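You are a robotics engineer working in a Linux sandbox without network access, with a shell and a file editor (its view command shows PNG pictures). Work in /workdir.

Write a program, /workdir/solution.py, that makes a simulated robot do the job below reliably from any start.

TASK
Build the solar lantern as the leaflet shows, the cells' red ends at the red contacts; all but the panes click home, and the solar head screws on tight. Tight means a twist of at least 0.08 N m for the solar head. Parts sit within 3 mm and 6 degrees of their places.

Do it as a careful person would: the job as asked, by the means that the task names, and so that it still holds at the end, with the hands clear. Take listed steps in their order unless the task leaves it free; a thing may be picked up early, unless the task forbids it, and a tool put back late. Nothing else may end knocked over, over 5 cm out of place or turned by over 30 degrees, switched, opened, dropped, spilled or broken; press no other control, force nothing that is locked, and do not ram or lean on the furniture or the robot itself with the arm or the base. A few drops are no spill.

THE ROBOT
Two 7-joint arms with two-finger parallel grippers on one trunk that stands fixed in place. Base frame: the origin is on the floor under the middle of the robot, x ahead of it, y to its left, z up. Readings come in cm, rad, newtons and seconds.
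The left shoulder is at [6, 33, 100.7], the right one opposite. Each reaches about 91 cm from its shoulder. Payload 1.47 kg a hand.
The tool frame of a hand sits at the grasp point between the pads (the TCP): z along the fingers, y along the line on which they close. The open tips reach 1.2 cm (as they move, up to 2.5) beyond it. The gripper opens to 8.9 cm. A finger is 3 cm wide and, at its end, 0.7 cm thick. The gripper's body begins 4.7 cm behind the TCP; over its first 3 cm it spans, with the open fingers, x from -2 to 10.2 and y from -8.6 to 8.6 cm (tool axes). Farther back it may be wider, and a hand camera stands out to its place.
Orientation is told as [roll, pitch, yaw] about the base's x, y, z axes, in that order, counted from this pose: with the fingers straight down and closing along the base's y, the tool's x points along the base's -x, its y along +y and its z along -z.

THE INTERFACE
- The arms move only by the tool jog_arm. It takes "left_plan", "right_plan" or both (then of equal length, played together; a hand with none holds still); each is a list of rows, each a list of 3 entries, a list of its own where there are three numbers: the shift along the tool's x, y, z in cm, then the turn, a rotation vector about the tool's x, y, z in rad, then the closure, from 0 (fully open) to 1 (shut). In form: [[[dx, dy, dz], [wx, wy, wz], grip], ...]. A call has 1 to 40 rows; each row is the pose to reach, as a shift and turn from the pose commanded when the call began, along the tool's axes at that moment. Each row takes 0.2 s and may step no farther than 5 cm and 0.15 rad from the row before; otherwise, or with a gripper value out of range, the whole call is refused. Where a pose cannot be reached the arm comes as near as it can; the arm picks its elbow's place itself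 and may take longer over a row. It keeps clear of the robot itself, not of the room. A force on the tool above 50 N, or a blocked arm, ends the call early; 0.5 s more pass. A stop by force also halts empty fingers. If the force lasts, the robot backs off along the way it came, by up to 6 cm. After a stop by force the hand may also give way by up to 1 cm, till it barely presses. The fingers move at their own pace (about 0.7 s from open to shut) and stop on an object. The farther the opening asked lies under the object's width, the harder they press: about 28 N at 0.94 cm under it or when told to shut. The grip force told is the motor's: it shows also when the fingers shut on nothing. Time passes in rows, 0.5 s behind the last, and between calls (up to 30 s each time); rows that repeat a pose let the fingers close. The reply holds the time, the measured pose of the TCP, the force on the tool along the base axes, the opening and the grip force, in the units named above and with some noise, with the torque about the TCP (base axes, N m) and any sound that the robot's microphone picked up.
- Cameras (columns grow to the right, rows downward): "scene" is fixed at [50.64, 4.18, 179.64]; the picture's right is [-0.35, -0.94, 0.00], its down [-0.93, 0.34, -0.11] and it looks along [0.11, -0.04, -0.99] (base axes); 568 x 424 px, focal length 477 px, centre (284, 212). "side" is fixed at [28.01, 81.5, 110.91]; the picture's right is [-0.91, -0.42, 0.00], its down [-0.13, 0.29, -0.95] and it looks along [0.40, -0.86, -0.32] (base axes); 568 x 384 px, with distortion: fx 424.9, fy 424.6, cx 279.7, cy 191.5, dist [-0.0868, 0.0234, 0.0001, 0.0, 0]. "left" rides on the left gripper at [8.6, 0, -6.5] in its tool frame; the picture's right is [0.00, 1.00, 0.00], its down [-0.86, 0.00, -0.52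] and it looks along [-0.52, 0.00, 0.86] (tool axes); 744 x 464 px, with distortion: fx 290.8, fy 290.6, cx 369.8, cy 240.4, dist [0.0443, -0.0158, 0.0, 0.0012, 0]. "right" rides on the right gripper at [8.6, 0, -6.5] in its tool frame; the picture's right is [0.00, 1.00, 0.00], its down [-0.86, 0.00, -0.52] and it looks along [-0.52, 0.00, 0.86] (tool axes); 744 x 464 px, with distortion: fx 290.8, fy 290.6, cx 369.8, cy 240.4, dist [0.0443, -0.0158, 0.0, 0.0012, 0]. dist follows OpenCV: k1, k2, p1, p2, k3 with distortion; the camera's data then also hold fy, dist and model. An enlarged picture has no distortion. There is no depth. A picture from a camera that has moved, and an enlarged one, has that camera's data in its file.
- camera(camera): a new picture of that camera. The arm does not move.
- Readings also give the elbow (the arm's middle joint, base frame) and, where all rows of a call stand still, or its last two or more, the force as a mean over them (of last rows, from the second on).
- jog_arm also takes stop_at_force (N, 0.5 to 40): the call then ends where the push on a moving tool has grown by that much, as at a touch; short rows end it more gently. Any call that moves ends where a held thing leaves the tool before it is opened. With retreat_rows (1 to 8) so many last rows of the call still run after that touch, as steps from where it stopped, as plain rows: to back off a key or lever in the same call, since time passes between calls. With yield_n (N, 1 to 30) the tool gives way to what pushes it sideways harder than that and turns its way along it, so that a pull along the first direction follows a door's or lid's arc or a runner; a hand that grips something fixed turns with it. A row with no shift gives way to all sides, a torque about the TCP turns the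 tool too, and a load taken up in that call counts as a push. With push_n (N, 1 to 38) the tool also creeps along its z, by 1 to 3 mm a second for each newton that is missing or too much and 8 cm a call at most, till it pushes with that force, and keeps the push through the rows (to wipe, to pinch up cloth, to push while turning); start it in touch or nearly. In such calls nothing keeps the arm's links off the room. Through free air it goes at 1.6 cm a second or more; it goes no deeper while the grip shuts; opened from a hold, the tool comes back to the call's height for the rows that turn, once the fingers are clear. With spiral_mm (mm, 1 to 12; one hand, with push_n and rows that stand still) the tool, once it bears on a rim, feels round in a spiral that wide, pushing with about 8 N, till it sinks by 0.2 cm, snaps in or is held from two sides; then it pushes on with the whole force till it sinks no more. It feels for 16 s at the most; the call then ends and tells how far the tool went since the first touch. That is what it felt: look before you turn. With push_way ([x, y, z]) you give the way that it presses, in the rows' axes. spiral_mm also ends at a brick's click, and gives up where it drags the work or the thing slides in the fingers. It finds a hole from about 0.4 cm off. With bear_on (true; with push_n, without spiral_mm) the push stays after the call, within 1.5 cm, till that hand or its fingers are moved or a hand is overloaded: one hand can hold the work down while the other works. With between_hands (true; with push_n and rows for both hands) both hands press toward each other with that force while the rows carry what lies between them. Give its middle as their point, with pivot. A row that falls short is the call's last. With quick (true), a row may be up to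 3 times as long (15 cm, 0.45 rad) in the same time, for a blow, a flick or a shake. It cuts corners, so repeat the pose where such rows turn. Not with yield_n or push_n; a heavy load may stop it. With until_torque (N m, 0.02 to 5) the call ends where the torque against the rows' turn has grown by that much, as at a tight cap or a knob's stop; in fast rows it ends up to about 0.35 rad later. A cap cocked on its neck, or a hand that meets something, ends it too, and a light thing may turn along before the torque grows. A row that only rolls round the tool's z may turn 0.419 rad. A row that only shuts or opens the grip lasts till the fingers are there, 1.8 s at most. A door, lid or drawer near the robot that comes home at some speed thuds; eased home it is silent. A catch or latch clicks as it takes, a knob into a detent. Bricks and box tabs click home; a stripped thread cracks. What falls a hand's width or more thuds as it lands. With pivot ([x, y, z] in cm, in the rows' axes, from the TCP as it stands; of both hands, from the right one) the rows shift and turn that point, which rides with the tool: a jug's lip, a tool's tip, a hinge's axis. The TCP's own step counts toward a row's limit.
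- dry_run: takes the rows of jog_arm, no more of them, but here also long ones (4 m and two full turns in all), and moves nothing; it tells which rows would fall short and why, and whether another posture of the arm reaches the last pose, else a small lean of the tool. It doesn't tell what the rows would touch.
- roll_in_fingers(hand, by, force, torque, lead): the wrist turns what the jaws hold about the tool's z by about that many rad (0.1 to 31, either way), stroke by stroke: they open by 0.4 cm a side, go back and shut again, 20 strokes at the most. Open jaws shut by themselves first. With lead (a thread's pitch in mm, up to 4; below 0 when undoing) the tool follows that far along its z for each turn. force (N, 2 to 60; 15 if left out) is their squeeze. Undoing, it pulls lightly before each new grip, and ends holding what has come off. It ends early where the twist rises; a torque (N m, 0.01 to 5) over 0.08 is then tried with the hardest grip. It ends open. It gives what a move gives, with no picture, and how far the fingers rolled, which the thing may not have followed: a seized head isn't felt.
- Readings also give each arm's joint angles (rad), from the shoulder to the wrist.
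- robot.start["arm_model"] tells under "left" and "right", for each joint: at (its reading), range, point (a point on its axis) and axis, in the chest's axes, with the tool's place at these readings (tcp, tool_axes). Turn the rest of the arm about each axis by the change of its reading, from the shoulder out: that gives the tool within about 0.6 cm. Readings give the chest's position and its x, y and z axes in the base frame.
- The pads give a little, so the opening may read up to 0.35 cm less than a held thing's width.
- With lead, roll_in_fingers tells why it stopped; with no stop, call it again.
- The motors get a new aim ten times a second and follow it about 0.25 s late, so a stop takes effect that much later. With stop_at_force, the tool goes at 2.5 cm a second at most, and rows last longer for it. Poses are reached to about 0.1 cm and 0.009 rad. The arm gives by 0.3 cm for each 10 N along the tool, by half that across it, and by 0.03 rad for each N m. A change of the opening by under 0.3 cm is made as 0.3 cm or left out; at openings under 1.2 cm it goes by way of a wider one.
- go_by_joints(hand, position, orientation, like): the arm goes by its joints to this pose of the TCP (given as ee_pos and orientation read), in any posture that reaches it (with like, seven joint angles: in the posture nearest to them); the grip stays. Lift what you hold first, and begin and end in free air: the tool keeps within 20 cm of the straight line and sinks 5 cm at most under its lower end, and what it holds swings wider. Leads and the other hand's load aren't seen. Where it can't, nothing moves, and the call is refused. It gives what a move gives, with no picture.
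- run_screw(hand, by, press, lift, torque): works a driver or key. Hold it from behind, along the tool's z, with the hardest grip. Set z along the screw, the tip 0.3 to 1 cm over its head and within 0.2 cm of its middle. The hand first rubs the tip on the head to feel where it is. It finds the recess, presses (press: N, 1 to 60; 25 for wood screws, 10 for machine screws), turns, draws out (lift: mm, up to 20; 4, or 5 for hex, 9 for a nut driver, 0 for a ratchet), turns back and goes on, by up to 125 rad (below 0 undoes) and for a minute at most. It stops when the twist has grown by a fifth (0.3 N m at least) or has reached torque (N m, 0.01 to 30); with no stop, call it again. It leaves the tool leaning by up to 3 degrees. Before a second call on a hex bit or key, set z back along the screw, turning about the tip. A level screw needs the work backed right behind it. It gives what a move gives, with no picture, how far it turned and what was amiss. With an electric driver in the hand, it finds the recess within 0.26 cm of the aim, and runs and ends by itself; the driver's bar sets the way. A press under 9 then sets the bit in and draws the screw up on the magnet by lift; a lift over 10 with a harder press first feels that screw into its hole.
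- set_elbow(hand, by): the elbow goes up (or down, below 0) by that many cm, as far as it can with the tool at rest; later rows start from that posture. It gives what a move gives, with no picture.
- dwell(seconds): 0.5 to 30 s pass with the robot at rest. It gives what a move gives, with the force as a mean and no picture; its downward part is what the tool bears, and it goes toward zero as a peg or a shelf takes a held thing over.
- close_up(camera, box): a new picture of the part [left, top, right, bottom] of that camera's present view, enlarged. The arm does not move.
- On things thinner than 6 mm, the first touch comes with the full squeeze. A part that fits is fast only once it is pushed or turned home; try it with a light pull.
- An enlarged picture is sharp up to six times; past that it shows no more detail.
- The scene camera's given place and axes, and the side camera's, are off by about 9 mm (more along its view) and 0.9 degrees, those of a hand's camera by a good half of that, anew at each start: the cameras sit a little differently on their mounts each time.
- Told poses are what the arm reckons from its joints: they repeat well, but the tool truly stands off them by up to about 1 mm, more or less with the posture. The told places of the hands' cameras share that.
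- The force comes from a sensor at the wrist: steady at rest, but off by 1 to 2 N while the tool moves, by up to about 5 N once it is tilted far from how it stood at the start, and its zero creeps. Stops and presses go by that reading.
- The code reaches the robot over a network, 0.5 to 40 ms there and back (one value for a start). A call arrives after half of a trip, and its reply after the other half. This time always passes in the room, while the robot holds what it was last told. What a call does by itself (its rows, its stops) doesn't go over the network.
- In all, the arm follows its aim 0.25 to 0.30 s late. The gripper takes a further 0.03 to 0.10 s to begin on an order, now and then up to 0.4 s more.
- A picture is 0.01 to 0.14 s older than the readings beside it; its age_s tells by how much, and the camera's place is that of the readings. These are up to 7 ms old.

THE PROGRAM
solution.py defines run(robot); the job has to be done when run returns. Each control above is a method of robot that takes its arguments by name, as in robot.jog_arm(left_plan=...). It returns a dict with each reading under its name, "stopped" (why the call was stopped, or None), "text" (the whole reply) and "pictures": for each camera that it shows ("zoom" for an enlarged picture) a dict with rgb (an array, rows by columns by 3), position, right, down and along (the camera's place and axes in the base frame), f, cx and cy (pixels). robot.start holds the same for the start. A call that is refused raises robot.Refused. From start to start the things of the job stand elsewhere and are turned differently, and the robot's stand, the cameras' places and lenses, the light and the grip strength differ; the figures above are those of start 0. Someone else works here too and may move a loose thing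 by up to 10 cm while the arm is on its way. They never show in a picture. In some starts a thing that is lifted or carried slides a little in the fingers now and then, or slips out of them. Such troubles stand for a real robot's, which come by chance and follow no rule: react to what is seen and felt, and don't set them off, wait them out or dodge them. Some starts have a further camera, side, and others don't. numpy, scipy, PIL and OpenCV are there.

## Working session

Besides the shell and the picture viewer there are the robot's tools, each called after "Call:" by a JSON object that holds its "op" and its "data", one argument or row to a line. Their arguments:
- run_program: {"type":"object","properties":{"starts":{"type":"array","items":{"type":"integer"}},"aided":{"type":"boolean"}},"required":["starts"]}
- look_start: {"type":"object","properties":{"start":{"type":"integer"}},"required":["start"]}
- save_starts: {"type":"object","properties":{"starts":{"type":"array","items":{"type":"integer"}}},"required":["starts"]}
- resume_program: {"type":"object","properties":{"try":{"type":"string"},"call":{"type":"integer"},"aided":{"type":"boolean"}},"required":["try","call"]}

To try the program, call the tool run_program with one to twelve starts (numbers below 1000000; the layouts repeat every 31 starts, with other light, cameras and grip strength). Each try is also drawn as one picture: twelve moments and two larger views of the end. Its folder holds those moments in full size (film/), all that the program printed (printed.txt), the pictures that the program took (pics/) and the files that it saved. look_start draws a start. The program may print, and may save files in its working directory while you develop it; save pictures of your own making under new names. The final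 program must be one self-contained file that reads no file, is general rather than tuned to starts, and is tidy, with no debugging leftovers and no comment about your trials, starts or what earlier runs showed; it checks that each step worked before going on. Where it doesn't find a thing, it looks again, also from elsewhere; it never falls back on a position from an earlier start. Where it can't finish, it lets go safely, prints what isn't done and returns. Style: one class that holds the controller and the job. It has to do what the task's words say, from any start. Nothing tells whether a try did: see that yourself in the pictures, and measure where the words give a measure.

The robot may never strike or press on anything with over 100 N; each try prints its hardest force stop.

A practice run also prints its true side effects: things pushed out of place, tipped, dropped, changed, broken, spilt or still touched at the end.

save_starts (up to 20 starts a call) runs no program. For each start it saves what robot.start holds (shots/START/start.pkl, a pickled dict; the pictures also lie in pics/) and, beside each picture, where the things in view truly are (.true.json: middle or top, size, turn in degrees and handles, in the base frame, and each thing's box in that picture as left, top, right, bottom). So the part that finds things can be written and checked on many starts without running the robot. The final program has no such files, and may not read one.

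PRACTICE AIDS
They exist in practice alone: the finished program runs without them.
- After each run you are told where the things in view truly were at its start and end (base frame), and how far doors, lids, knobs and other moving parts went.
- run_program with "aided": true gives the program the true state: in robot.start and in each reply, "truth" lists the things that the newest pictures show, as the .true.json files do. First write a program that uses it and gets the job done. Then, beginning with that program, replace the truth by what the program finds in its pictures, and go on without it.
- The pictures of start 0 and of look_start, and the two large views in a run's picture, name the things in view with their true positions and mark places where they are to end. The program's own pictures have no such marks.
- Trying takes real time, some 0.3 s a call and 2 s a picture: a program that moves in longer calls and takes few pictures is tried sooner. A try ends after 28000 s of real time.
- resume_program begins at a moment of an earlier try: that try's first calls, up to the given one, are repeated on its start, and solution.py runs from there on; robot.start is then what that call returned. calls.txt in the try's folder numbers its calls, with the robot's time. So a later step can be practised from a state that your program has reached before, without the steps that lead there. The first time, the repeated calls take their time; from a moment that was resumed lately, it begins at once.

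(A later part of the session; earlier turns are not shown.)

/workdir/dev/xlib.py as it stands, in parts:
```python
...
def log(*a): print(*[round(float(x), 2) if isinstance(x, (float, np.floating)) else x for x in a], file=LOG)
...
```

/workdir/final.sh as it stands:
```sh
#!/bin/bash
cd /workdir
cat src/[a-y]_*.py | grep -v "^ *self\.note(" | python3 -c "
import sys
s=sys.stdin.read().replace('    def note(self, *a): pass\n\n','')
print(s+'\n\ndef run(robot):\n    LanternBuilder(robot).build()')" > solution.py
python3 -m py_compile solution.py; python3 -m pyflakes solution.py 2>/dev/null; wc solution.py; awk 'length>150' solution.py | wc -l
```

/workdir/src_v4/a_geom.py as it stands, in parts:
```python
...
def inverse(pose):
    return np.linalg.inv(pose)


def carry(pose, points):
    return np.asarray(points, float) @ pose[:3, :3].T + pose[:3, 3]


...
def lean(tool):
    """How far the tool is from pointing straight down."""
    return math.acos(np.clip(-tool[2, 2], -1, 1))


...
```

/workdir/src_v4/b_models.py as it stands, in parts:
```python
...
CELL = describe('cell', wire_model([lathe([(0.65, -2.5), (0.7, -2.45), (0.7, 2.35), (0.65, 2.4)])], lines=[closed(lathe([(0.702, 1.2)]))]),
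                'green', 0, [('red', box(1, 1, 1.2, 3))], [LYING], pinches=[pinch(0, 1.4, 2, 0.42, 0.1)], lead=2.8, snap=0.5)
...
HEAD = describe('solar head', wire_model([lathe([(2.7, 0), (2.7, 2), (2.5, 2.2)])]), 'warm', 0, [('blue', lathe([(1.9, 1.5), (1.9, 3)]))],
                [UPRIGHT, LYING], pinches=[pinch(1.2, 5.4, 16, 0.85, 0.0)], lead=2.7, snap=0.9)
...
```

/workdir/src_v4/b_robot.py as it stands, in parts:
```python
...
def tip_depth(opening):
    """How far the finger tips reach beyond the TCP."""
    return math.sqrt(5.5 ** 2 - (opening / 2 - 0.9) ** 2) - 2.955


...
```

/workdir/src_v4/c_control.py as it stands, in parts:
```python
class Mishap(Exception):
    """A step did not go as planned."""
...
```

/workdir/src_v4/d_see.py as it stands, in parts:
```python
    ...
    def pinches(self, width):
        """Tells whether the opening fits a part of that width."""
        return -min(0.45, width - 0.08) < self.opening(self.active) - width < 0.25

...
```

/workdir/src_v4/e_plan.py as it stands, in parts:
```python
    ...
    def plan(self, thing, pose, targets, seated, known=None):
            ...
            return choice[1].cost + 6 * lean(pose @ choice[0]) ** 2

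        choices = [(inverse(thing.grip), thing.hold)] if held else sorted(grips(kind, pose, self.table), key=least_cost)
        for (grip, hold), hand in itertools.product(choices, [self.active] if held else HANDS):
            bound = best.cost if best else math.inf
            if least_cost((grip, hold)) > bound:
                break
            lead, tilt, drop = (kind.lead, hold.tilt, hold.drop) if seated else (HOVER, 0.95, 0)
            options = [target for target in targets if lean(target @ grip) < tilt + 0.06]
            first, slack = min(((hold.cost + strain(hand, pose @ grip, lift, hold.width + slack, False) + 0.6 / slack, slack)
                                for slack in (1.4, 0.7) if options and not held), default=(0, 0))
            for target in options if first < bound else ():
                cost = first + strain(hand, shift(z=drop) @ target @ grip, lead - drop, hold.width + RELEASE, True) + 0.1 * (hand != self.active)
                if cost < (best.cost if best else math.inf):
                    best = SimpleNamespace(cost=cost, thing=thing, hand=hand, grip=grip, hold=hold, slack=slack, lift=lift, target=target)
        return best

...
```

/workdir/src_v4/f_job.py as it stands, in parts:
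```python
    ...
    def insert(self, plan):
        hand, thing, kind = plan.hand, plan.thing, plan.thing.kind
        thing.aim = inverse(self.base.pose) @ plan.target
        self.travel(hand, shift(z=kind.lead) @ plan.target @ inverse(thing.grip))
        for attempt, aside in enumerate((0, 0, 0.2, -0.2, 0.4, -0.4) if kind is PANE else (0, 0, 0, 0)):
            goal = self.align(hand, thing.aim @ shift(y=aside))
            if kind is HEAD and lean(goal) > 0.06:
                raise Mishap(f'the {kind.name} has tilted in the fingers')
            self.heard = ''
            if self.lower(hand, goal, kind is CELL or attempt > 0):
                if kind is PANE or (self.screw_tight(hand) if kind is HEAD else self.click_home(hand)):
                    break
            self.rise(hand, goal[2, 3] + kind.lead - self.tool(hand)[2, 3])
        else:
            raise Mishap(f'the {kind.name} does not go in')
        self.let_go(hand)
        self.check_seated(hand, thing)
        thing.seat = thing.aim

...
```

```bash
cd /workdir && cat lg.sh; grep -v "cand\|      fit\|    any" runs/066_start247/log.txt | awk '/STEP .* fit_part cell/{c++} c>=2' | cut -c1-190 | sed -n 1,125p
```

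```text
#!/bin/bash
# lg.sh RUN START [pattern]
d=$(ls -d /workdir/runs/$(printf %03d $1)_start$2)
grep -v "^    " $d/log.txt | cut -c1-${W:-200}
STEP 94 fit_part cell
PICK cell left call 94 [51.11  8.79 75.13] -> [55.63 -3.   76.27] cost 1.19
    95 187s jog_ l [58.59 -2.99 81.13] F [ 0.2  0.1 -0.1] w 2.81 g 0.0 j3 0.02  
    96 188s jog_ l [58.62 -3.03 83.93] F [0.2 0.2 0.2] w 2.81 g 0.0 j3 0.02  
    97 189s go_b l [51.11  8.79 83.99] F [ 0.2  0.4 -0.1] w 2.81 g 0.1 j3 0.01  
    98 191s jog_ l [51.15  8.77 81.24] F [ 0.  -0.2  0.4] w 2.81 g 0.1 j3 0.02 {'stop_at_force': 8} 
    100 192s jog_ l [50.99  8.74 80.62] F [0.1 0.  0.2] w 2.81 g 0.1 j3 0.01  
    101 194s jog_ l [51.08  8.59 77.88] F [0.  0.  0.3] w 2.81 g 0.1 j3 0.02 {'stop_at_force': 5} 
    102 196s jog_ l [51.09  8.66 77.29] F [-0.3  0.1  0.7] w 2.81 g 0.0 j3 0.02 {'stop_at_force': 2.5} ['stopped in row 8 (left hand): touch']
    103 197s jog_ l [51.09  8.66 77.31] F [-0.2 -0.2  0.9] w 1.4 g 27.8 j3 0.02  
    104 199s jog_ l [51.05  8.62 81.23] F [ 0.   0.2 -0.3] w 1.4 g 27.8 j3 0.03  
    105 200s jog_ l [51.07  8.64 84.23] F [-0.3  0.  -0.1] w 1.4 g 27.9 j3 0.03  
    106 202s jog_ l [55.68 -3.01 84.08] F [ 0.3  0.1 -0.1] w 1.4 g 27.5 j3 0.03  
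    107 204s jog_ l [55.63 -2.96 81.41] F [-0.3  0.2  0.1] w 0.0 g 23.0 j3 0.03 {'stop_at_force': 8} ['stopped in row 2 (left hand): the held thing left the tool; the commanded pose is now t
  MISHAP 203.6 stopped in row 2 (left hand): the held thing left the tool; the commanded pose is now the measured one
    108 205s jog_ l [55.64 -2.92 84.37] F [ 0.   0.6 -0.3] w 0.0 g 22.8 j3 0.04  
  seek cell [55.66 -2.94 74.64]
    110 207s go_b l [ 36.97  45.01 113.03] F [ 0.1 -0.2 -0.2] w 0.0 g 22.4 j3 0.0  
    111 210s go_b r [ 56.59  -7.96 100.66] F [1.1 0.6 0.2] w 8.89 g 0.1 j3 0.0  
    113 215s go_b r [ 51.56   0.22 100.71] F [ 0.7  0.  -0.1] w 8.89 g 0.0 j3 0.05  
    115 218s go_b r [ 60.07  -0.19 100.66] F [ 0.1 -0.1  0.1] w 8.89 g 0.0 j3 -0.01  
  seek found [55.63 -2.79 76.59] [ 0.02 -1.    0.05]  None
PICK cell right call 116 [55.63 -2.84 76.59] -> [55.63 -3.   76.27] cost 1.18
    117 223s jog_ r [ 60.07  -0.19 100.67] F [ 0.3  0.  -0.1] w 2.77 g 0.0 j3 -0.0  
    118 225s go_b r [55.62 -2.87 83.94] F [0.6 0.1 0.1] w 2.77 g 0.2 j3 0.0  
    119 226s jog_ r [55.66 -2.82 82.7 ] F [0.7 0.1 0.2] w 2.77 g 0.0 j3 0.0 {'stop_at_force': 8} 
    121 227s jog_ r [55.65 -2.72 82.03] F [0.6 0.1 0.3] w 2.77 g 0.2 j3 -0.02  
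    122 229s jog_ r [55.58 -2.61 79.41] F [0.9 0.  0.7] w 2.77 g 0.1 j3 -0.01 {'stop_at_force': 5} 
    123 231s jog_ r [55.61 -2.65 79.34] F [ 1.2 -0.1  0.7] w 2.77 g 0.1 j3 -0.01 {'stop_at_force': 2.5} ['stopped in row 4 (right hand): touch']
    124 232s jog_ r [55.57 -2.64 79.38] F [-0.8  0.1  1.8] w 1.33 g 28.4 j3 -0.01  
    125 233s jog_ r [55.56 -2.66 83.37] F [ 0.6 -0.1 -0.1] w 1.33 g 28.3 j3 -0.01  
    126 234s jog_ r [55.53 -2.63 85.1 ] F [ 0.6  0.1 -0.3] w 1.33 g 27.9 j3 -0.0  
    127 235s jog_ r [55.62 -3.2  84.72] F [ 0.6  0.  -0.6] w 1.33 g 27.9 j3 0.03  
    128 237s jog_ r [55.63 -3.09 81.87] F [ 0.6  0.1 -0.4] w 0.0 g 22.9 j3 0.03 {'stop_at_force': 8} ['stopped in row 2 (right hand): the held thing left the tool; the commanded pose is now 
  MISHAP 236.9 stopped in row 2 (right hand): the held thing left the tool; the commanded pose is now the measured one
    129 238s jog_ r [55.66 -3.08 84.83] F [ 0.8  0.4 -0.4] w 0.0 g 22.5 j3 0.04  
  seek cell [55.67 -2.97 74.65]
    131 242s go_b r [ 56.59  -8.08 100.67] F [0.6 0.2 0.1] w 0.0 g 22.7 j3 -0.05  
    132 244s jog_ r [ 56.59  -8.07 100.64] F [ 0.7  0.3 -0.1] w 8.89 g 0.1 j3 -0.05  
    134 249s go_b r [ 51.57   0.27 100.63] F [ 0.5  0.  -0.2] w 8.89 g 0.1 j3 0.06  
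    136 252s go_b r [ 60.11  -0.21 100.7 ] F [ 0.2 -0.1  0. ] w 8.89 g 0.1 j3 -0.02  
  seek found [55.6  -2.93 76.78] [ 0.   -0.96  0.27]  None
PICK cell right call 137 [55.6  -2.98 76.79] -> [55.63 -3.   76.27] cost 1.41
    138 257s jog_ r [ 60.1   -0.22 100.72] F [ 0.5 -0.1  0. ] w 2.85 g 0.0 j3 -0.02  
    139 259s go_b r [55.6  -3.14 84.18] F [0.8 0.1 1.2] w 2.85 g 0.2 j3 0.01  
    140 260s jog_ r [55.68 -3.24 83.24] F [0.6 0.2 1.3] w 2.85 g 0.1 j3 0.01 {'stop_at_force': 8} 
    142 261s jog_ r [55.45 -3.09 82.47] F [0.6 0.1 1.5] w 2.85 g 0.0 j3 0.0  
    143 263s jog_ r [55.59 -2.98 79.67] F [0.7 0.2 1.4] w 2.85 g 0.0 j3 0.0 {'stop_at_force': 5} 
    144 265s jog_ r [55.57 -3.   79.34] F [1.  0.2 1.5] w 2.85 g 0.1 j3 0.0 {'stop_at_force': 2.5} ['stopped in row 7 (right hand): touch']
    145 266s jog_ r [55.55 -2.98 79.36] F [-0.1  0.4  2. ] w 1.4 g 27.8 j3 0.0  
    146 267s jog_ r [55.57 -3.   83.33] F [0.8 0.4 0.8] w 1.4 g 27.5 j3 0.01  
    147 268s jog_ r [55.56 -2.99 85.37] F [0.5 0.1 0.9] w 1.4 g 28.4 j3 0.01  
    148 270s jog_ r [55.63 -3.79 84.58] F [ 0.6  0.5 -0.8] w 1.4 g 27.6 j3 0.11  
    149 272s jog_ r [55.63 -3.86 81.39] F [ 0.6  0.3 -0.6] w 1.4 g 27.2 j3 0.11 {'stop_at_force': 8} 
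  align cell [ 0.04  0.09  0.18 -0.    0.01  0.  ]
    151 273s jog_ r [55.56 -3.69 81.51] F [ 0.8  0.2 -1.1] w 1.4 g 27.7 j3 0.1  
  align cell [-0.07  0.    0.03  0.01 -0.    0.  ]
    153 277s jog_ r [55.58 -3.63 79.04] F [ 1.4  0.7 -2.2] w 1.4 g 28.2 j3 0.11 {'stop_at_force': 4} ['stopped in row 11 (right hand): touch']
  touch cell [0.02 0.03 0.4 ]
    154 279s jog_ r [55.6  -3.63 78.92] F [-8.  -4.9 19.6] w 1.4 g 27.4 j3 0.1 {'push_n': 20} 
  press 20 [55.6  -3.63 78.92] 
    155 280s jog_ r [55.62 -3.61 78.91] F [-12.8  -7.5  29.8] w 1.4 g 27.5 j3 0.1 {'push_n': 30} 
  press 30 [55.62 -3.61 78.91] 
    156 282s jog_ r [55.64 -3.59 78.9 ] F [-15.5  -9.1  35.3] w 1.4 g 28.5 j3 0.1 {'push_n': 36} 
  press 36 [55.64 -3.59 78.9 ] 
    157 283s jog_ r [55.53 -3.69 79.17] F [ 0.3  0.1 -3.7] w 1.4 g 28.0 j3 0.11  
  align cell [ 2.48  0.07  0.06  0.01 -0.    0.  ]
    159 285s jog_ r [55.47 -3.62 81.87] F [ 0.2  0.4 -0.2] w 1.4 g 28.6 j3 0.12  
  align cell [-0.39  0.1   0.01 -0.01  0.    0.  ]
    161 287s jog_ r [55.42 -3.62 81.48] F [ 0.7  0.3 -0.4] w 1.4 g 27.9 j3 0.12  
  align cell [-0.02  0.04 -0.   -0.    0.    0.  ]
    163 290s jog_ r [55.34 -3.6  79.63] F [ 0.9  0.3 -0.5] w 1.4 g 27.6 j3 0.12 {'stop_at_force': 4} ['stopped in row 9 (right hand): touch']
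  touch cell [-0.04  0.02  0.97]
    164 301s jog_ r [54.88 -2.98 78.92] F [2.4 0.5 5.8] w 1.4 g 28.0 j3 0.12 {'push_n': 8, 'spiral_mm': 3} ['the right tool went since the first touch: [-0.53, 0.61, -0.06]']
  spiral cell [-0.5   0.64  0.26]
    165 302s jog_ r [54.89 -2.97 78.92] F [-4.4 -4.2 20.2] w 1.4 g 27.9 j3 0.12 {'push_n': 20} 
  press 20 [54.89 -2.97 78.92] 
    166 304s jog_ r [54.91 -2.95 78.91] F [-8.8 -6.5 29.1] w 1.4 g 27.8 j3 0.12 {'push_n': 30} 
  press 30 [54.91 -2.95 78.91] 
    167 306s jog_ r [54.93 -2.94 78.9 ] F [-12.   -8.3  36.1] w 1.4 g 27.9 j3 0.12 {'push_n': 36} 
  press 36 [54.93 -2.94 78.9 ] 
    168 307s jog_ r [54.55 -3.06 79.04] F [ 0.6  0.3 -4.3] w 1.4 g 27.6 j3 0.13  
  MISHAP 307.0 the base is not where it was
    170 309s jog_ r [54.6  -3.01 82.32] F [ 0.5  0.3 -0.4] w 1.4 g 28.1 j3 0.14  
  seek base [56.95 -2.82 73.99]
    172 310s jog_ r [54.63 -3.03 84.44] F [ 0.5  0.5 -0.5] w 1.4 g 28.4 j3 0.14  
    173 314s jog_ r [ 50.95 -21.69 102.36] F [0.7 0.6 0.1] w 1.4 g 27.8 j3 -0.02  
    174 317s jog_ r [ 37.06 -34.02 112.88] F [ 0.6  0.5 -0.4] w 1.4 g 27.8 j3 -0.08  
    175 321s go_b l [ 52.68  -5.68 100.7 ] F [-0.2  0.4  0.2] w 0.0 g 22.9 j3 0.03  
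    176 323s jog_ l [ 52.66  -5.66 100.68] F [-0.2  0.3  0.2] w 8.89 g 0.1 j3 0.03  
    178 328s go_b l [ 58.21   2.25 100.67] F [-0.3  0.2  0.2] w 8.89 g 0.0 j3 -0.05  
    180 332s go_b l [ 57.1   -8.02 100.68] F [-0.1  0.4  0. ] w 8.89 g 0.0 j3 0.04  
  seek found [55.96 -2.36 75.84] [0. 0. 1.]  None
PICK cell right call 181 [54.59 -2.18 79.98] -> [54.36 -2.36 76.34] cost 0.39
    182 335s go_b l [ 37.03  44.97 113.03] F [-0.4  0.2  0.4] w 8.89 g 0.0 j3 -0.0  
    183 342s jog_ r [54.42 -3.01 84.58] F [ 0.5  0.6 -0.5] w 1.4 g 28.4 j3 0.16  
    184 344s jog_ r [54.41 -3.19 81.49] F [ 0.1  0.4 -0.6] w 1.4 g 27.9 j3 0.12 {'stop_at_force': 8} 
  align cell [-0.09  0.04  0.19  0.    0.   -0.  ]
    186 346s jog_ r [54.38 -3.11 81.42] F [ 0.6  0.4 -0.7] w 1.4 g 27.8 j3 0.12  
  align cell [-0.01  0.    0.09  0.    0.   -0.  ]
    188 347s jog_ r [54.33 -2.99 81.44] F [ 0.8  0.4 -0.7] w 1.4 g 27.6 j3 0.12  
  align cell [-0.02 -0.03  0.    0.   -0.01  0.  ]
    190 350s jog_ r [54.42 -2.96 79.08] F [ 1.6  0.9 -1.8] w 1.4 g 27.6 j3 0.12 {'stop_at_force': 4} ['stopped in row 11 (right hand): touch']
  touch cell [0.05 0.04 0.46]
    191 352s jog_ r [54.45 -2.96 78.9 ] F [-9.8 -6.  20.9] w 1.4 g 28.1 j3 0.11 {'push_n': 20} 
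  press 20 [54.45 -2.96 78.9 ] 
    192 354s jog_ r [54.47 -2.94 78.89] F [-13.1  -8.   30.7] w 1.4 g 28.2 j3 0.11 {'push_n': 30} 
  press 30 [54.47 -2.94 78.89] 
    193 356s jog_ r [54.49 -2.92 78.88] F [-15.3  -9.3  35.9] w 1.4 g 28.1 j3 0.11 {'push_n': 36} 
  press 36 [54.49 -2.92 78.88] 
    194 357s jog_ r [54.33 -2.99 79.13] F [ 0.4  0.2 -3.8] w 1.4 g 28.0 j3 0.12  
  align cell [ 2.47  0.08  0.02  0.01 -0.01  0.  ]
    196 359s jog_ r [54.36 -2.95 78.94] F [-0.3 -0.4 -0.4] w 1.4 g 28.3 j3 0.12 {'stop_at_force': 4} ['stopped in row 3 (right hand): touch']
  touch cell [0.08 0.04 0.15]
    197 361s jog_ r [54.38 -2.93 78.9 ] F [-10.2  -6.5  20.7] w 1.4 g 28.1 j3 0.12 {'push_n': 20} 
  press 20 [54.38 -2.93 78.9 ] 
    198 362s jog_ r [54.4  -2.9  78.89] F [-14.5  -9.1  29.8] w 1.4 g 27.7 j3 0.12 {'push_n': 30} 
  press 30 [54.4  -2.9  78.89] 
    199 364s jog_ r [54.43 -2.88 78.86] F [-15.3  -9.7  34.3] w 1.4 g 27.7 j3 0.12 {'push_n': 36} 
  press 36 [54.43 -2.88 78.86] 
    200 365s jog_ r [54.39 -2.97 79.43] F [ 1.1  0.  -3.6] w 1.4 g 28.0 j3 0.13  
  align cell [ 2.36  0.08 -0.02  0.   -0.01  0.  ]
    202 368s jog_ r [54.38 -2.96 79.09] F [ 0.9  0.9 -1.3] w 1.4 g 27.6 j3 0.13 {'stop_at_force': 4} ['stopped in row 4 (right hand): touch']
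  touch cell [0.05 0.07 0.11]
    203 369s jog_ r [54.41 -2.93 78.9 ] F [-9.8 -6.1 20.5] w 1.4 g 27.7 j3 0.12 {'push_n': 20} 
```

```bash
cd /workdir && cat > dev/celloff.py <<'E'
import glob,re,numpy as np
rows=[]
for f in sorted(glob.glob('runs/0*/log.txt')):
    L=open(f).read().splitlines(); tgt=None; kind=None; first=False
    for l in L:
        m=re.match(r'PICK (.+?) (left|right) call (\d+) \[(.*?)\] -> \[(.*?)\]',l)
        if m: kind=m[1]; tgt=np.array(m[5].split(),float); first=True
        m=re.match(r'  press (\d+) \[(.*?)\] ?(.*)',l)
        if m and kind=='cell' and first:
            p=np.array(m[2].split(),float); d=np.linalg.norm((p-tgt)[:2])
            if 'snap' in m[3] or m[1]=='36':
                rows.append((d,'snap' in m[3],m[1],f[5:-8])); first=False
rows.sort()
print(len(rows)); d=np.array([r[0] for r in rows]); print(np.percentile(d,[50,90,95,99]))
for r in rows[-25:]: print(round(r[0],2),*r[1:])
print([ (round(r[0],2),r[3]) for r in rows if not r[1]])
E
python3 dev/celloff.py
```

```text
322
[0.09219544 0.18825075 0.22669361 0.33597969]
0.21 True 12 022_start57
0.21 True 20 038_start169
0.21 True 20 031_start124
0.22 True 20 023_start75
0.22 True 20 038_start166
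0.22 True 12 022_start56
0.22 True 20 039_start191
0.23 True 20 023_start78
0.23 True 20 048_start0
0.23 True 20 032_start135
0.24 True 20 023_start64
0.24 True 20 033_start148
0.25 True 20 058_start5
0.26 True 20 026_start6
0.27 True 12 018_start34
0.28 True 20 031_start111
0.28 True 20 047_start222
0.29 True 20 066_start248
0.29 True 20 035_start155
0.32 True 20 066_start253
0.33 True 20 039_start186
0.34 True 12 021_start43
0.34 True 20 047_start225
0.57 False 36 066_start247
0.59 False 36 066_start247
[(np.float64(0.57), '066_start247'), (np.float64(0.59), '066_start247')]
```

```bash
cd /workdir && python3 - <<'E'
import re
p='src/b_robot.py'; s=open(p).read()
s=s.rstrip('\n')+'''


def fouls_clips(kind, grip):
    """Tells whether a grip holds a cell so far from its middle that a finger would land on a clip of its bay."""
    return kind is CELL and abs(carry(grip, (0, 0, tip_depth(CELL.pinches[0].width)))[2]) > 0.35
'''
open(p,'w').write(s)
p='src/e_plan.py'; s=open(p).read()
a="options = [target for target in targets if lean(target @ grip) < tilt + 0.06]"
assert a in s
s=s.replace(a,"options = [target for target in targets if lean(target @ grip) < tilt + 0.06 and not (seated and fouls_clips(kind, grip))]")
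open(p,'w').write(s)
p='src/f_job.py'; s=open(p).read()
a="""            if kind is HEAD and lean(goal) > 0.06:
                raise Mishap(f'the {kind.name} has tilted in the fingers')
"""
assert a in s
s=s.replace(a,"""            if kind is HEAD and lean(goal) > 0.06 or fouls_clips(kind, inverse(thing.grip)):
                raise Mishap(f'the {kind.name} has shifted in the fingers')
""")
open(p,'w').write(s)
E
tail -c 300 src_v4/b_robot.py | cat -A | tail -3; head -c 100 src/b_search.py | cat -A | head -5
sed -i "1s/.*/RES=[('066_start247',1,128,236.9)]/" dev/s9.py; ./mk.sh dev/s9.py; sed -n 125,132p runs/066_start247/calls.txt | cut -c1-150
```

```text
                       shift(offset * (1 - share) * np.sign(tilt), 0, share * deep - tip_depth(hold.width))), hold$
            if hold.drop and 0.7 < abs(down[1]) < 0.998:$
                yield tool_frame(hold.point, closing, down * (0, 1, 0)) @ shift(z=hold.deep - tip_depth(hold.width)), hold$
$
$
# ------------------------------------------------------------------ finding things by their colou125 233.1 s jog_arm
126 234.1 s jog_arm
127 235.3 s jog_arm
128 236.9 s jog_arm
129 238.0 s jog_arm
130 238.1 s close_up
131 242.2 s go_by_joints
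132 243.7 s jog_arm
```

Call:
{"op": "resume_program", "data": {
  "try": "066_start247",
  "call": 129
}}

```text
start 247: the program ran to its end; ended at 310 s after 46 calls; force stops 0; side effects: none; picture: runs/067_start247/film.png
truly, at the start (base frame, cm): lantern base middle [68.5, -0.9, 75.8], turned -86.0 degrees; lantern pane middle [60.2, -18.7, 79.6], turned -13.0 degrees; lantern pane middle [59.1, -22.9, 79.6], turned -13.0 degrees; lantern pane middle [58.1, -27.2, 79.6], turned -13.0 degrees; lantern pane middle [57.1, -31.5, 79.6], turned -13.0 degrees; rechargeable cell middle [47.0, 9.8, 75.2], turned -105.0 degrees; rechargeable cell middle [51.1, 8.7, 75.2], turned -105.0 degrees; battery cover middle [52.5, -3.5, 74.9], turned 0.0 degrees; electric candle middle [50.4, -40.0, 75.7], turned 5.0 degrees; corner post middle [44.8, -16.0, 80.6], turned -90.0 degrees; corner post middle [44.8, -20.8, 80.6], turned -90.0 degrees; corner post middle [44.8, -25.6, 80.6], turned -90.0 degrees; corner post middle [44.9, -30.4, 80.6], turned -90.0 degrees; lantern roof middle [65.9, 17.7, 77.0], turned 54.0 degrees; solar head middle [51.2, 33.7, 75.1], turned -11.0 degrees; post holder middle [44.8, -23.2, 75.1], turned -90.0 degrees
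truly, at the end (base frame, cm): lantern base middle [56.8, -3.0, 75.8], turned -90.0 degrees; lantern pane middle [60.2, -18.7, 79.6], turned -13.0 degrees; lantern pane middle [59.1, -22.9, 79.6], turned -13.0 degrees; lantern pane middle [58.1, -27.2, 79.6], turned -13.0 degrees; lantern pane middle [57.1, -31.5, 79.6], turned -13.0 degrees; rechargeable cell middle [58.4, -3.0, 76.3], turned -90.0 degrees; rechargeable cell middle [55.2, -3.0, 76.3], turned -90.0 degrees; battery cover middle [50.9, 21.9, 74.9], turned 45.0 degrees; electric candle middle [50.4, -40.0, 75.7], turned 5.0 degrees; corner post middle [44.8, -16.0, 80.6], turned -90.0 degrees; corner post middle [44.8, -20.8, 80.6], turned -90.0 degrees; corner post middle [44.8, -25.6, 80.6], turned -90.0 degrees; corner post middle [44.9, -30.4, 80.6], turned -90.0 degrees; lantern roof middle [65.9, 17.7, 77.0], turned 54.0 degrees; solar head middle [51.2, 33.7, 75.1], turned -11.0 degrees; post holder middle [44.8, -23.2, 75.1], turned -90.0 degrees
done
```

```bash
cd /workdir && grep -v "cand\|      fit\|    any" runs/067_start247/log.txt | cut -c1-170
```

```text
  seek cell [55.67 -2.97 74.65]
    129 242s go_b r [ 56.62  -8.03 100.66] F [ 0.6  0.1 -0.3] w 0.0 g 22.3 j3 -0.03  
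    131 247s go_b r [ 51.5    0.25 100.65] F [ 0.5  0.1 -0.3] w 0.0 g 22.3 j3 0.06  
    133 250s go_b r [ 60.08  -0.19 100.71] F [ 0.6  0.2 -0.2] w 0.0 g 22.8 j3 -0.02  
  seek found [55.59 -2.96 76.79] [ 0.   -0.96  0.27]  None
STEP 134 fit_part cell
PICK cell right call 134 [55.59 -3.01 76.81] -> [44.96 -2.04 74.64] cost 4.72
    135 256s jog_ r [ 60.08  -0.19 100.7 ] F [ 0.5  0.3 -0.2] w 2.81 g 0.1 j3 -0.02  
    136 258s go_b r [55.64 -3.2  84.23] F [0.6 0.5 1. ] w 2.81 g 0.0 j3 0.0  
    137 259s jog_ r [55.55 -3.27 83.22] F [0.9 0.  1.1] w 2.81 g 0.0 j3 0.0 {'stop_at_force': 8} 
    139 260s jog_ r [55.65 -3.02 82.47] F [0.7 0.2 1.8] w 2.81 g 0.1 j3 -0.01  
    140 262s jog_ r [55.52 -3.05 79.72] F [0.8 0.2 1.7] w 2.81 g 0.0 j3 -0.01 {'stop_at_force': 5} 
    141 264s jog_ r [55.56 -3.03 79.29] F [ 0.4 -0.2  2. ] w 2.81 g 0.0 j3 -0.01 {'stop_at_force': 2.5} ['stopped in row 7 (right hand): touch']
    142 265s jog_ r [55.47 -3.05 79.36] F [0.6 0.8 2.3] w 1.4 g 28.4 j3 -0.01  
    143 266s jog_ r [55.54 -3.06 83.29] F [0.4 0.1 0.7] w 1.4 g 27.6 j3 0.0  
    144 267s jog_ r [55.57 -3.06 85.4 ] F [0.6 0.3 1.2] w 1.4 g 27.7 j3 0.01  
    145 270s jog_ r [44.22 -2.7  84.38] F [ 0.8  0.3 -0.7] w 1.4 g 27.8 j3 -0.01  
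    146 272s jog_ r [44.4  -2.65 80.99] F [ 0.6  0.2 -0.4] w 1.4 g 27.9 j3 -0.01 {'stop_at_force': 8} 
    148 274s jog_ r [44.38 -2.68 78.51] F [ 0.8  0.4 -0.3] w 1.4 g 27.5 j3 -0.0 {'stop_at_force': 5} 
    149 277s jog_ r [44.4  -2.65 77.03] F [ 0.5  0.2 -0.3] w 1.4 g 27.5 j3 0.0 {'stop_at_force': 3} ['stopped in row 10 (right hand): touch']
    150 278s jog_ r [44.4  -2.65 77.03] F [ 0.4  0.4 -0.3] w 1.99 g 0.0 j3 -0.0  
    151 279s jog_ r [44.33 -2.69 81.04] F [ 0.6  0.4 -0.3] w 1.99 g 0.0 j3 0.0  
PICK cell right call 152 [45.06 -1.97 74.75] -> [55.63 -3.   76.27] cost 1.1
    153 281s jog_ r [44.34 -2.68 81.04] F [ 0.5  0.6 -0.2] w 2.81 g 0.0 j3 0.0  
    154 282s jog_ r [44.31 -2.71 84.05] F [ 0.5  0.4 -0.4] w 2.81 g 0.0 j3 0.0  
    155 283s go_b r [45.08 -1.97 83.97] F [ 0.5  0.4 -0.3] w 2.81 g 0.0 j3 0.0  
    156 284s jog_ r [45.04 -1.98 80.82] F [0.6 0.4 0.2] w 2.81 g 0.0 j3 0.01 {'stop_at_force': 8} 
    158 286s jog_ r [45.01 -1.97 80.1 ] F [ 0.8  0.4 -0.3] w 2.81 g 0.1 j3 0.01  
    159 288s jog_ r [45.11 -1.94 76.86] F [0.5 0.3 0.2] w 2.81 g 0.2 j3 0.01 {'stop_at_force': 5} 
    160 289s jog_ r [45.16 -1.92 76.88] F [0.4 0.2 0.4] w 1.4 g 27.9 j3 0.01  
    161 290s jog_ r [45.12 -1.99 80.86] F [ 0.3 -0.1 -0.4] w 1.4 g 27.7 j3 0.01  
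    162 292s jog_ r [45.15 -1.98 84.26] F [ 1.   0.4 -0.2] w 1.4 g 27.6 j3 0.02  
    163 294s jog_ r [55.68 -2.86 84.31] F [ 0.5  0.1 -0.5] w 1.4 g 27.8 j3 0.11  
    164 296s jog_ r [55.6  -2.91 81.25] F [ 0.4  0.3 -0.3] w 1.4 g 27.7 j3 0.1 {'stop_at_force': 8} 
  align cell [ 0.    0.13  0.11  0.01  0.   -0.  ]
    166 297s jog_ r [55.42 -2.82 81.26] F [ 0.5  0.3 -0.2] w 1.4 g 27.5 j3 0.11  
  align cell [-0.02 -0.03 -0.    0.01  0.   -0.  ]
    168 301s jog_ r [55.48 -2.78 78.94] F [ 1.   0.8 -0.6] w 1.4 g 27.8 j3 0.1 {'stop_at_force': 4} ['stopped in row 11 (right hand): touch']
  touch cell [0.03 0.04 0.5 ]
    169 302s jog_ r [55.49 -2.76 78.44] F [-8.2 -3.9 19.8] w 1.4 g 28.4 j3 0.1 {'push_n': 20} ['heard: snap']
  press 20 [55.49 -2.76 78.44] heard: snap
    170 304s jog_ r [55.49 -2.79 78.46] F [ 1.2  0.  -0.1] w 1.95 g 0.2 j3 0.1  
    171 306s jog_ r [55.39 -2.83 81.22] F [0.6 0.4 0. ] w 1.99 g 0.0 j3 0.11  
    173 308s jog_ r [55.38 -2.81 83.97] F [ 0.5  0.3 -0.2] w 1.99 g 0.2 j3 0.12  
    174 310s go_b r [ 36.98 -34.05 112.98] F [0.4 0.2 0.2] w 1.99 g 0.1 j3 -0.0  
```

```bash
cd /workdir && rm -rf src_v5 && cp -r src src_v5 && ./final.sh && cp solution.py final_v2.py && cat src/a_geom.py
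```

```text
  1872  12732 102607 solution.py
0
"""Builds the solar lantern: cells, cover, candle, posts, panes, roof, solar head.

Lengths are in cm and angles in rad; a pose is a 4 x 4 matrix. Each part has a wire model that is
fitted to the edges in the hand cameras' pictures: before it is taken, while it is held and once it is in place.
"""
import contextlib
import dataclasses
import functools
import itertools
import math
import re
from types import SimpleNamespace

import cv2
import numpy as np
from scipy import ndimage, optimize, spatial
from scipy.spatial.transform import Rotation

PI = math.pi
CUBE = np.array(list(itertools.product((-1, 1), repeat=3)))


# ------------------------------------------------------------------ poses

def shift(x=0.0, y=0.0, z=0.0):
    pose = np.eye(4)
    pose[:3, 3] = x, y, z
    return pose


def turn(x=0.0, y=0.0, z=0.0):
    pose = np.eye(4)
    pose[:3, :3] = cv2.Rodrigues(np.array([x, y, z], float))[0]
    return pose


def step(six):
    """The pose of a shift and a rotation vector."""
    return shift(*six[:3]) @ turn(*six[3:])


def six_of(pose):
    return np.r_[pose[:3, 3], Rotation.from_matrix(pose[:3, :3]).as_rotvec()]


def inverse(pose):
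    return np.linalg.inv(pose)


def carry(pose, points):
    return np.asarray(points, float) @ pose[:3, :3].T + pose[:3, 3]


def heading(pose, axis=0):
    return math.atan2(pose[1, axis], pose[0, axis])


def lean(tool):
    """How far the tool is from pointing straight down."""
    return math.acos(np.clip(-tool[2, 2], -1, 1))


def wrap(angle, period=2 * PI):
    return (angle + period / 2) % period - period / 2


def unit(vectors):
    return vectors / np.maximum(np.linalg.norm(vectors, axis=-1, keepdims=True), 1e-9)


# ------------------------------------------------------------------ wire models

def block(rings, x=0.0, y=0.0):
    """Corners of a convex solid with rectangular rings (half x, half y, z) round (x, y)."""
    return np.array([(x + i * a, y + j * b, z) for a, b, z in rings for i, j in ((1, 1), (-1, 1), (-1, -1), (1, -1))])


def box(half_x, half_y, bottom, top, x=0.0, y=0.0):
    return block([(half_x, half_y, bottom), (half_x, half_y, top)], x, y)


def lathe(rings, sides=40):
    """Corners of a convex solid with round rings (radius, z)."""
    angles = np.arange(sides) * 2 * PI / sides
    return np.array([(r * math.cos(a), r * math.sin(a), z) for r, z in rings for a in angles])


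def planes_of(corners):
    planes = spatial.ConvexHull(corners).equations
    return planes[np.unique(planes.round(4) + 0.0, axis=0, return_index=True)[1]]


def inside(solids, points, margin=0.0):
    hit = np.zeros(len(points), bool)
    for planes in solids:
        hit |= (points @ planes[:, :3].T + planes[:, 3]).max(1) < margin
    return hit


def wire_model(solids, lines=(), clear=(), spacing=0.2):
    """Points along the edges of a union of convex solids, along lines drawn on it and round its clear solids.

    Each edge point is a row: place, direction, and the normals of the two faces that meet there.
    """
    hulls = [planes_of(corners) for corners in solids]

    def along(start, end, first, second):
        count = max(1, round(np.linalg.norm(end - start) / spacing))
        return [np.r_[start + (end - start) * (k + 0.5) / count, unit(end - start), first, second] for k in range(count)]

    rows = []
    for corners in [*solids, *clear]:
        planes = planes_of(corners)
        touching = np.abs(corners @ planes[:, :3].T + planes[:, 3]) < 1e-4
        for i, j in np.argwhere(np.triu(touching.T.astype(int) @ touching, 1) >= 2):
            ends = corners[touching[:, i] & touching[:, j]]
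            rows += along(ends[0], ends[-1], planes[i, :3], planes[j, :3])
    rows = np.array(rows)
    across = np.cross(rows[:, 3:6], rows[:, 6:9])
    filled = sum(inside(hulls, rows[:, :3] + 0.02 * (math.cos(a) * rows[:, 6:9] + math.sin(a) * across), 1e-5).astype(int)
                 for a in (np.arange(16) + 0.5) * PI / 8)
    rounded = (rows[:, 6:9] * rows[:, 9:12]).sum(1) > 0.985
    keep = (filled < 16) & ((filled != 8) | rounded)
    drawn = [row for loop in lines for a, b in zip(loop[:-1], loop[1:]) for row in along(a, b, np.zeros(3), np.zeros(3))]
    return SimpleNamespace(edges=np.vstack([rows[keep]] + drawn), rounded=np.r_[rounded[keep], np.zeros(len(drawn), bool)],
                           solids=hulls, pieces=list(solids), corners=np.vstack([*solids, *clear]))


def assembled(members):
    """One wire model of several, each with its pose."""
    edges = [np.hstack([carry(pose, model.edges[:, :3])] + [model.edges[:, k:k + 3] @ pose[:3, :3].T for k in (3, 6, 9)])
             for model, pose in members]
    return SimpleNamespace(edges=np.vstack(edges), rounded=np.concatenate([model.rounded for model, _ in members]),
                           solids=[planes @ inverse(pose) for model, pose in members for planes in model.solids],
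                           pieces=[carry(pose, piece) for model, pose in members for piece in model.pieces],
                           corners=np.vstack([carry(pose, model.corners) for model, pose in members]))


def closed(points):
    return np.vstack([points, points[:1]])


def hidden(solids, points, eye):
    """Which points lie behind the solids, seen from the eye."""
    covered = np.zeros(len(points), bool)
    start = points + 0.04 * unit(eye - points)
    for planes in solids:
        near = start @ planes[:, :3].T + planes[:, 3] + 0.004
        far = planes[:, :3] @ eye + planes[:, 3] + 0.004
        with np.errstate(divide='ignore', invalid='ignore'):
            crossing = near / (near - far)
        enters = np.where(near > 0, np.where(far > 0, 2.0, crossing), 0.0).max(1)
        leaves = np.where((near <= 0) & (far > 0), crossing, 1.0).min(1)
        covered |= enters < leaves
    return covered


# ------------------------------------------------------------------ fitting a model to a picture

def project(view, points):
    """Pixels and depths of points in the base frame."""
    local = carry(inverse(view.pose), points)
    depth = np.maximum(local[..., 2], 0.5)
    return view.centre + view.focal * local[..., :2] / depth[..., None], depth


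def on_level(view, pixels, z):
    """Where the rays through the pixels meet a level plane."""
    slopes = (np.asarray(pixels, float) - view.centre) / view.focal
    rays = np.concatenate([slopes, np.ones_like(slopes[..., :1])], -1) @ view.pose[:3, :3].T
    return view.pose[:3, 3] + rays * (z - view.pose[2, 3]) / np.minimum(rays[..., 2:], -1e-3)


def seen_edges(view, model, pose, blockers=()):
    """The edge points of the model that the picture shows; blockers are pairs of solids and their pose."""
    eye = carry(inverse(pose), view.pose[:3, 3])
    edges = model.edges
    first, second = (((eye - edges[:, :3]) * edges[:, k:k + 3]).sum(1) >= 0 for k in (6, 9))
    edges = edges[np.where(model.rounded, first != second, first | second)]
    pixels, depth = project(view, carry(pose, edges[:, :3]))
    edges = edges[(pixels > 3).all(1) & (pixels < np.array(view.image.shape[1::-1]) - 4).all(1) & (depth > 1)]
    for solids, place in [(model.solids, pose), *blockers]:
        back = inverse(place)
        edges = edges[~hidden(solids, carry(back @ pose, edges[:, :3]), carry(back, view.pose[:3, 3]))]
    return edges


def edge_profiles(view, edges, pose, reach):
    """For each edge point: the contrast across the edge, within reach pixels of it, how far a small step of the
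    model moves the edge there, and the pixels to a cm."""
    pixels, depth = project(view, carry(pose, edges[:, :3]))
    tangent = unit(project(view, carry(pose, edges[:, :3] + 0.01 * edges[:, 3:6]))[0] - pixels)
    normal = tangent[:, ::-1] * (1, -1)
    slopes = np.stack([((project(view, carry(pose @ step(e * 1e-4), edges[:, :3]))[0] - pixels) * normal).sum(1) / 1e-4
                       for e in np.eye(6)], 1)
    grid = (pixels[:, None] + np.arange(-reach - 1, reach + 2)[:, None] * normal[:, None]).astype(np.float32)
    colours = sum(cv2.remap(view.image, grid + (k * tangent[:, None]).astype(np.float32), None, cv2.INTER_LINEAR,
                            borderMode=cv2.BORDER_REPLICATE) for k in (-3, -1.5, 0, 1.5, 3)) / 5
    change = np.sqrt(((colours[:, 2:] - colours[:, :-2]) ** 2).mean(2))
    level = colours[:, 1:-1].mean(2)
    return change, 1.5 + 0.035 * level, slopes, view.focal / depth


def rough_fit(view, model, pose, spread, blockers=()):
    """The pose within the spread (a step in the model's axes) under whose edges the picture has most contrast."""
    spread = np.asarray(spread, float)
    trials = np.random.default_rng(0).uniform(-1, 1, (2500, 6))
    trials[0] = 0
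    for share in (1.0, 0.4, 0.16):
        edges = seen_edges(view, model, pose, blockers)
        if len(edges) < 12:
            break
        edges = edges[::1 + len(edges) // 500]
        slopes = edge_profiles(view, edges, pose, 1)[2]
        span = np.abs(slopes) @ spread * share
        reach = int(min(np.percentile(span, 90), 150)) + 3
        change, faint, slopes, _ = edge_profiles(view, edges, pose, reach)
        strength = change ** 2 / (change ** 2 + (1.5 * faint) ** 2)
        blur = max(1.0, np.median(span) / 14)
        strength = ndimage.gaussian_filter1d(ndimage.maximum_filter1d(strength, 2 * int(blur) - 1, axis=1), blur, axis=1)
        offsets = np.clip(np.rint(trials * spread * share @ slopes.T).astype(int) + reach, 0, 2 * reach)
        scores = strength[np.arange(len(edges)), offsets].mean(1)
        pose = pose @ step(trials[scores.argmax()] * spread * share)
    return pose


def edge_errors(view, edges, pose, tolerance):
    """How far (pixels) the picture's edge lies from each edge point, with weights, slopes and pixels to a cm."""
    scale = view.focal / project(view, carry(pose, edges[:, :3]))[1]
    width = np.maximum(tolerance * scale, 0.9)
    reach = int(2.5 * width.max()) + 2
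    change, faint, slopes, scale = edge_profiles(view, edges, pose, reach)
    left, middle, right = change[:, :-2], change[:, 1:-1], change[:, 2:]
    clear = middle ** 2 / (middle ** 2 + faint[:, 1:-1] ** 2)
    place = np.arange(1 - reach, reach) + 0.5 * (right - left) / np.maximum(2 * middle - left - right, 1e-3)
    merit = np.where((middle > left) & (middle >= right), clear ** 2 * np.exp(-0.5 * (place / width[:, None]) ** 2), 0)
    rows, best = np.arange(len(edges)), merit.argmax(1)
    return np.where(merit[rows, best] > 0, place[rows, best], 0), merit[rows, best], slopes, scale


def fine_fit(views, model, pose, prior, sigma, blockers=()):
    """Least squares on the edges in some pictures, with a prior pose and its sigmas in the model's axes.

    Gives the pose and the share of the model's visible edges that the pictures bear out.
    """
    stiffness = 1 / np.asarray(sigma, float) ** 2
    support = 0.0
    for k, tolerance in enumerate((0.1, 0.07, 0.05, 0.035, 0.025, 0.02, 0.02, 0.02)):
        if k % 3 == 0:
            shown = [seen_edges(view, model, pose, [*blockers, *view.blockers]) for view in views]
        parts = [edge_errors(view, edges, pose, tolerance) for view, edges in zip(views, shown) if len(edges)]
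        if sum(len(part[0]) for part in parts) < 12:
            return pose, 0.0
        errors, merit, slopes, scale = (np.concatenate(column) for column in zip(*parts))
        weights = merit / (1.5 ** 2 + (0.04 * scale) ** 2)
        normal = (slopes.T * weights) @ slopes + np.diag(stiffness)
        pose = pose @ step(np.linalg.solve(normal, (slopes.T * weights) @ errors + stiffness * six_of(inverse(pose) @ prior)))
        support = float((merit > 0.3).mean())
    return pose, support


def refit(views, model, pose, frame, spread, blockers=()):
    """The pose of a model that may have moved by the spread (a step in the frame's axes), and its support."""
    local = inverse(frame) @ pose
    model = assembled([(model, local)])
    near, near_support = fine_fit(views, model, frame, frame, spread, blockers)
    rough = rough_fit(views[-1], model, frame, spread, [*blockers, *views[-1].blockers])
    far, far_support = fine_fit(views, model, rough, frame, spread, blockers)
    return (far @ local, far_support) if far_support > near_support + 0.02 else (near @ local, near_support)


# ------------------------------------------------------------------ clearance

def cuboid(x, y, z):
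    """A box between the given limits, as the matrix that maps the cube from -1 to 1 onto it."""
    limits = np.array([x, y, z], float)
    return shift(*limits.mean(1)) @ np.diag([*np.ptp(limits, axis=1) / 2, 1])


def bounds(boxes):
    half = np.abs(boxes[..., :3, :3]).sum(-1)
    return boxes[..., :3, 3] - half, boxes[..., :3, 3] + half


def clearance(first, second, most=3.0):
    """The narrowest gap between two sets of boxes; below 0 where they overlap."""
    (low, high), (other_low, other_high) = bounds(first), bounds(second)
    i, j = np.nonzero((np.maximum(low[:, None] - other_high, other_low - high[:, None]) < most).all(2))
    if not len(i):
        return most
    sides = np.concatenate([first[i, :3, :3], second[j, :3, :3]], 2).transpose(0, 2, 1)
    ways = unit(np.concatenate([sides, np.cross(sides[:, :3, None], sides[:, None, 3:]).reshape(-1, 9, 3) + 1e-6], 1))
    apart = np.abs(ways @ (first[i, :3, 3:] - second[j, :3, 3:]))[..., 0] - np.abs(ways @ sides.transpose(0, 2, 1)).sum(2)
    return min(float(apart.max(1).min()), most)


def distance_from(boxes, spots):
    """How far each spot (x, y) is from the nearest of the boxes, seen from above."""
    nearest = np.full(len(spots), np.inf)
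    for each in boxes:
        sides = each[:2, :3]
        first = unit(sides[:, np.linalg.norm(sides, axis=0).argmax()])
        ways = np.array([first, first[::-1] * (1, -1)])
        beyond = np.abs((spots - each[:2, 3]) @ ways.T) - np.abs(ways @ sides).sum(1)
        nearest = np.minimum(nearest, np.linalg.norm(np.maximum(beyond, 0), axis=1))
    return nearest
```

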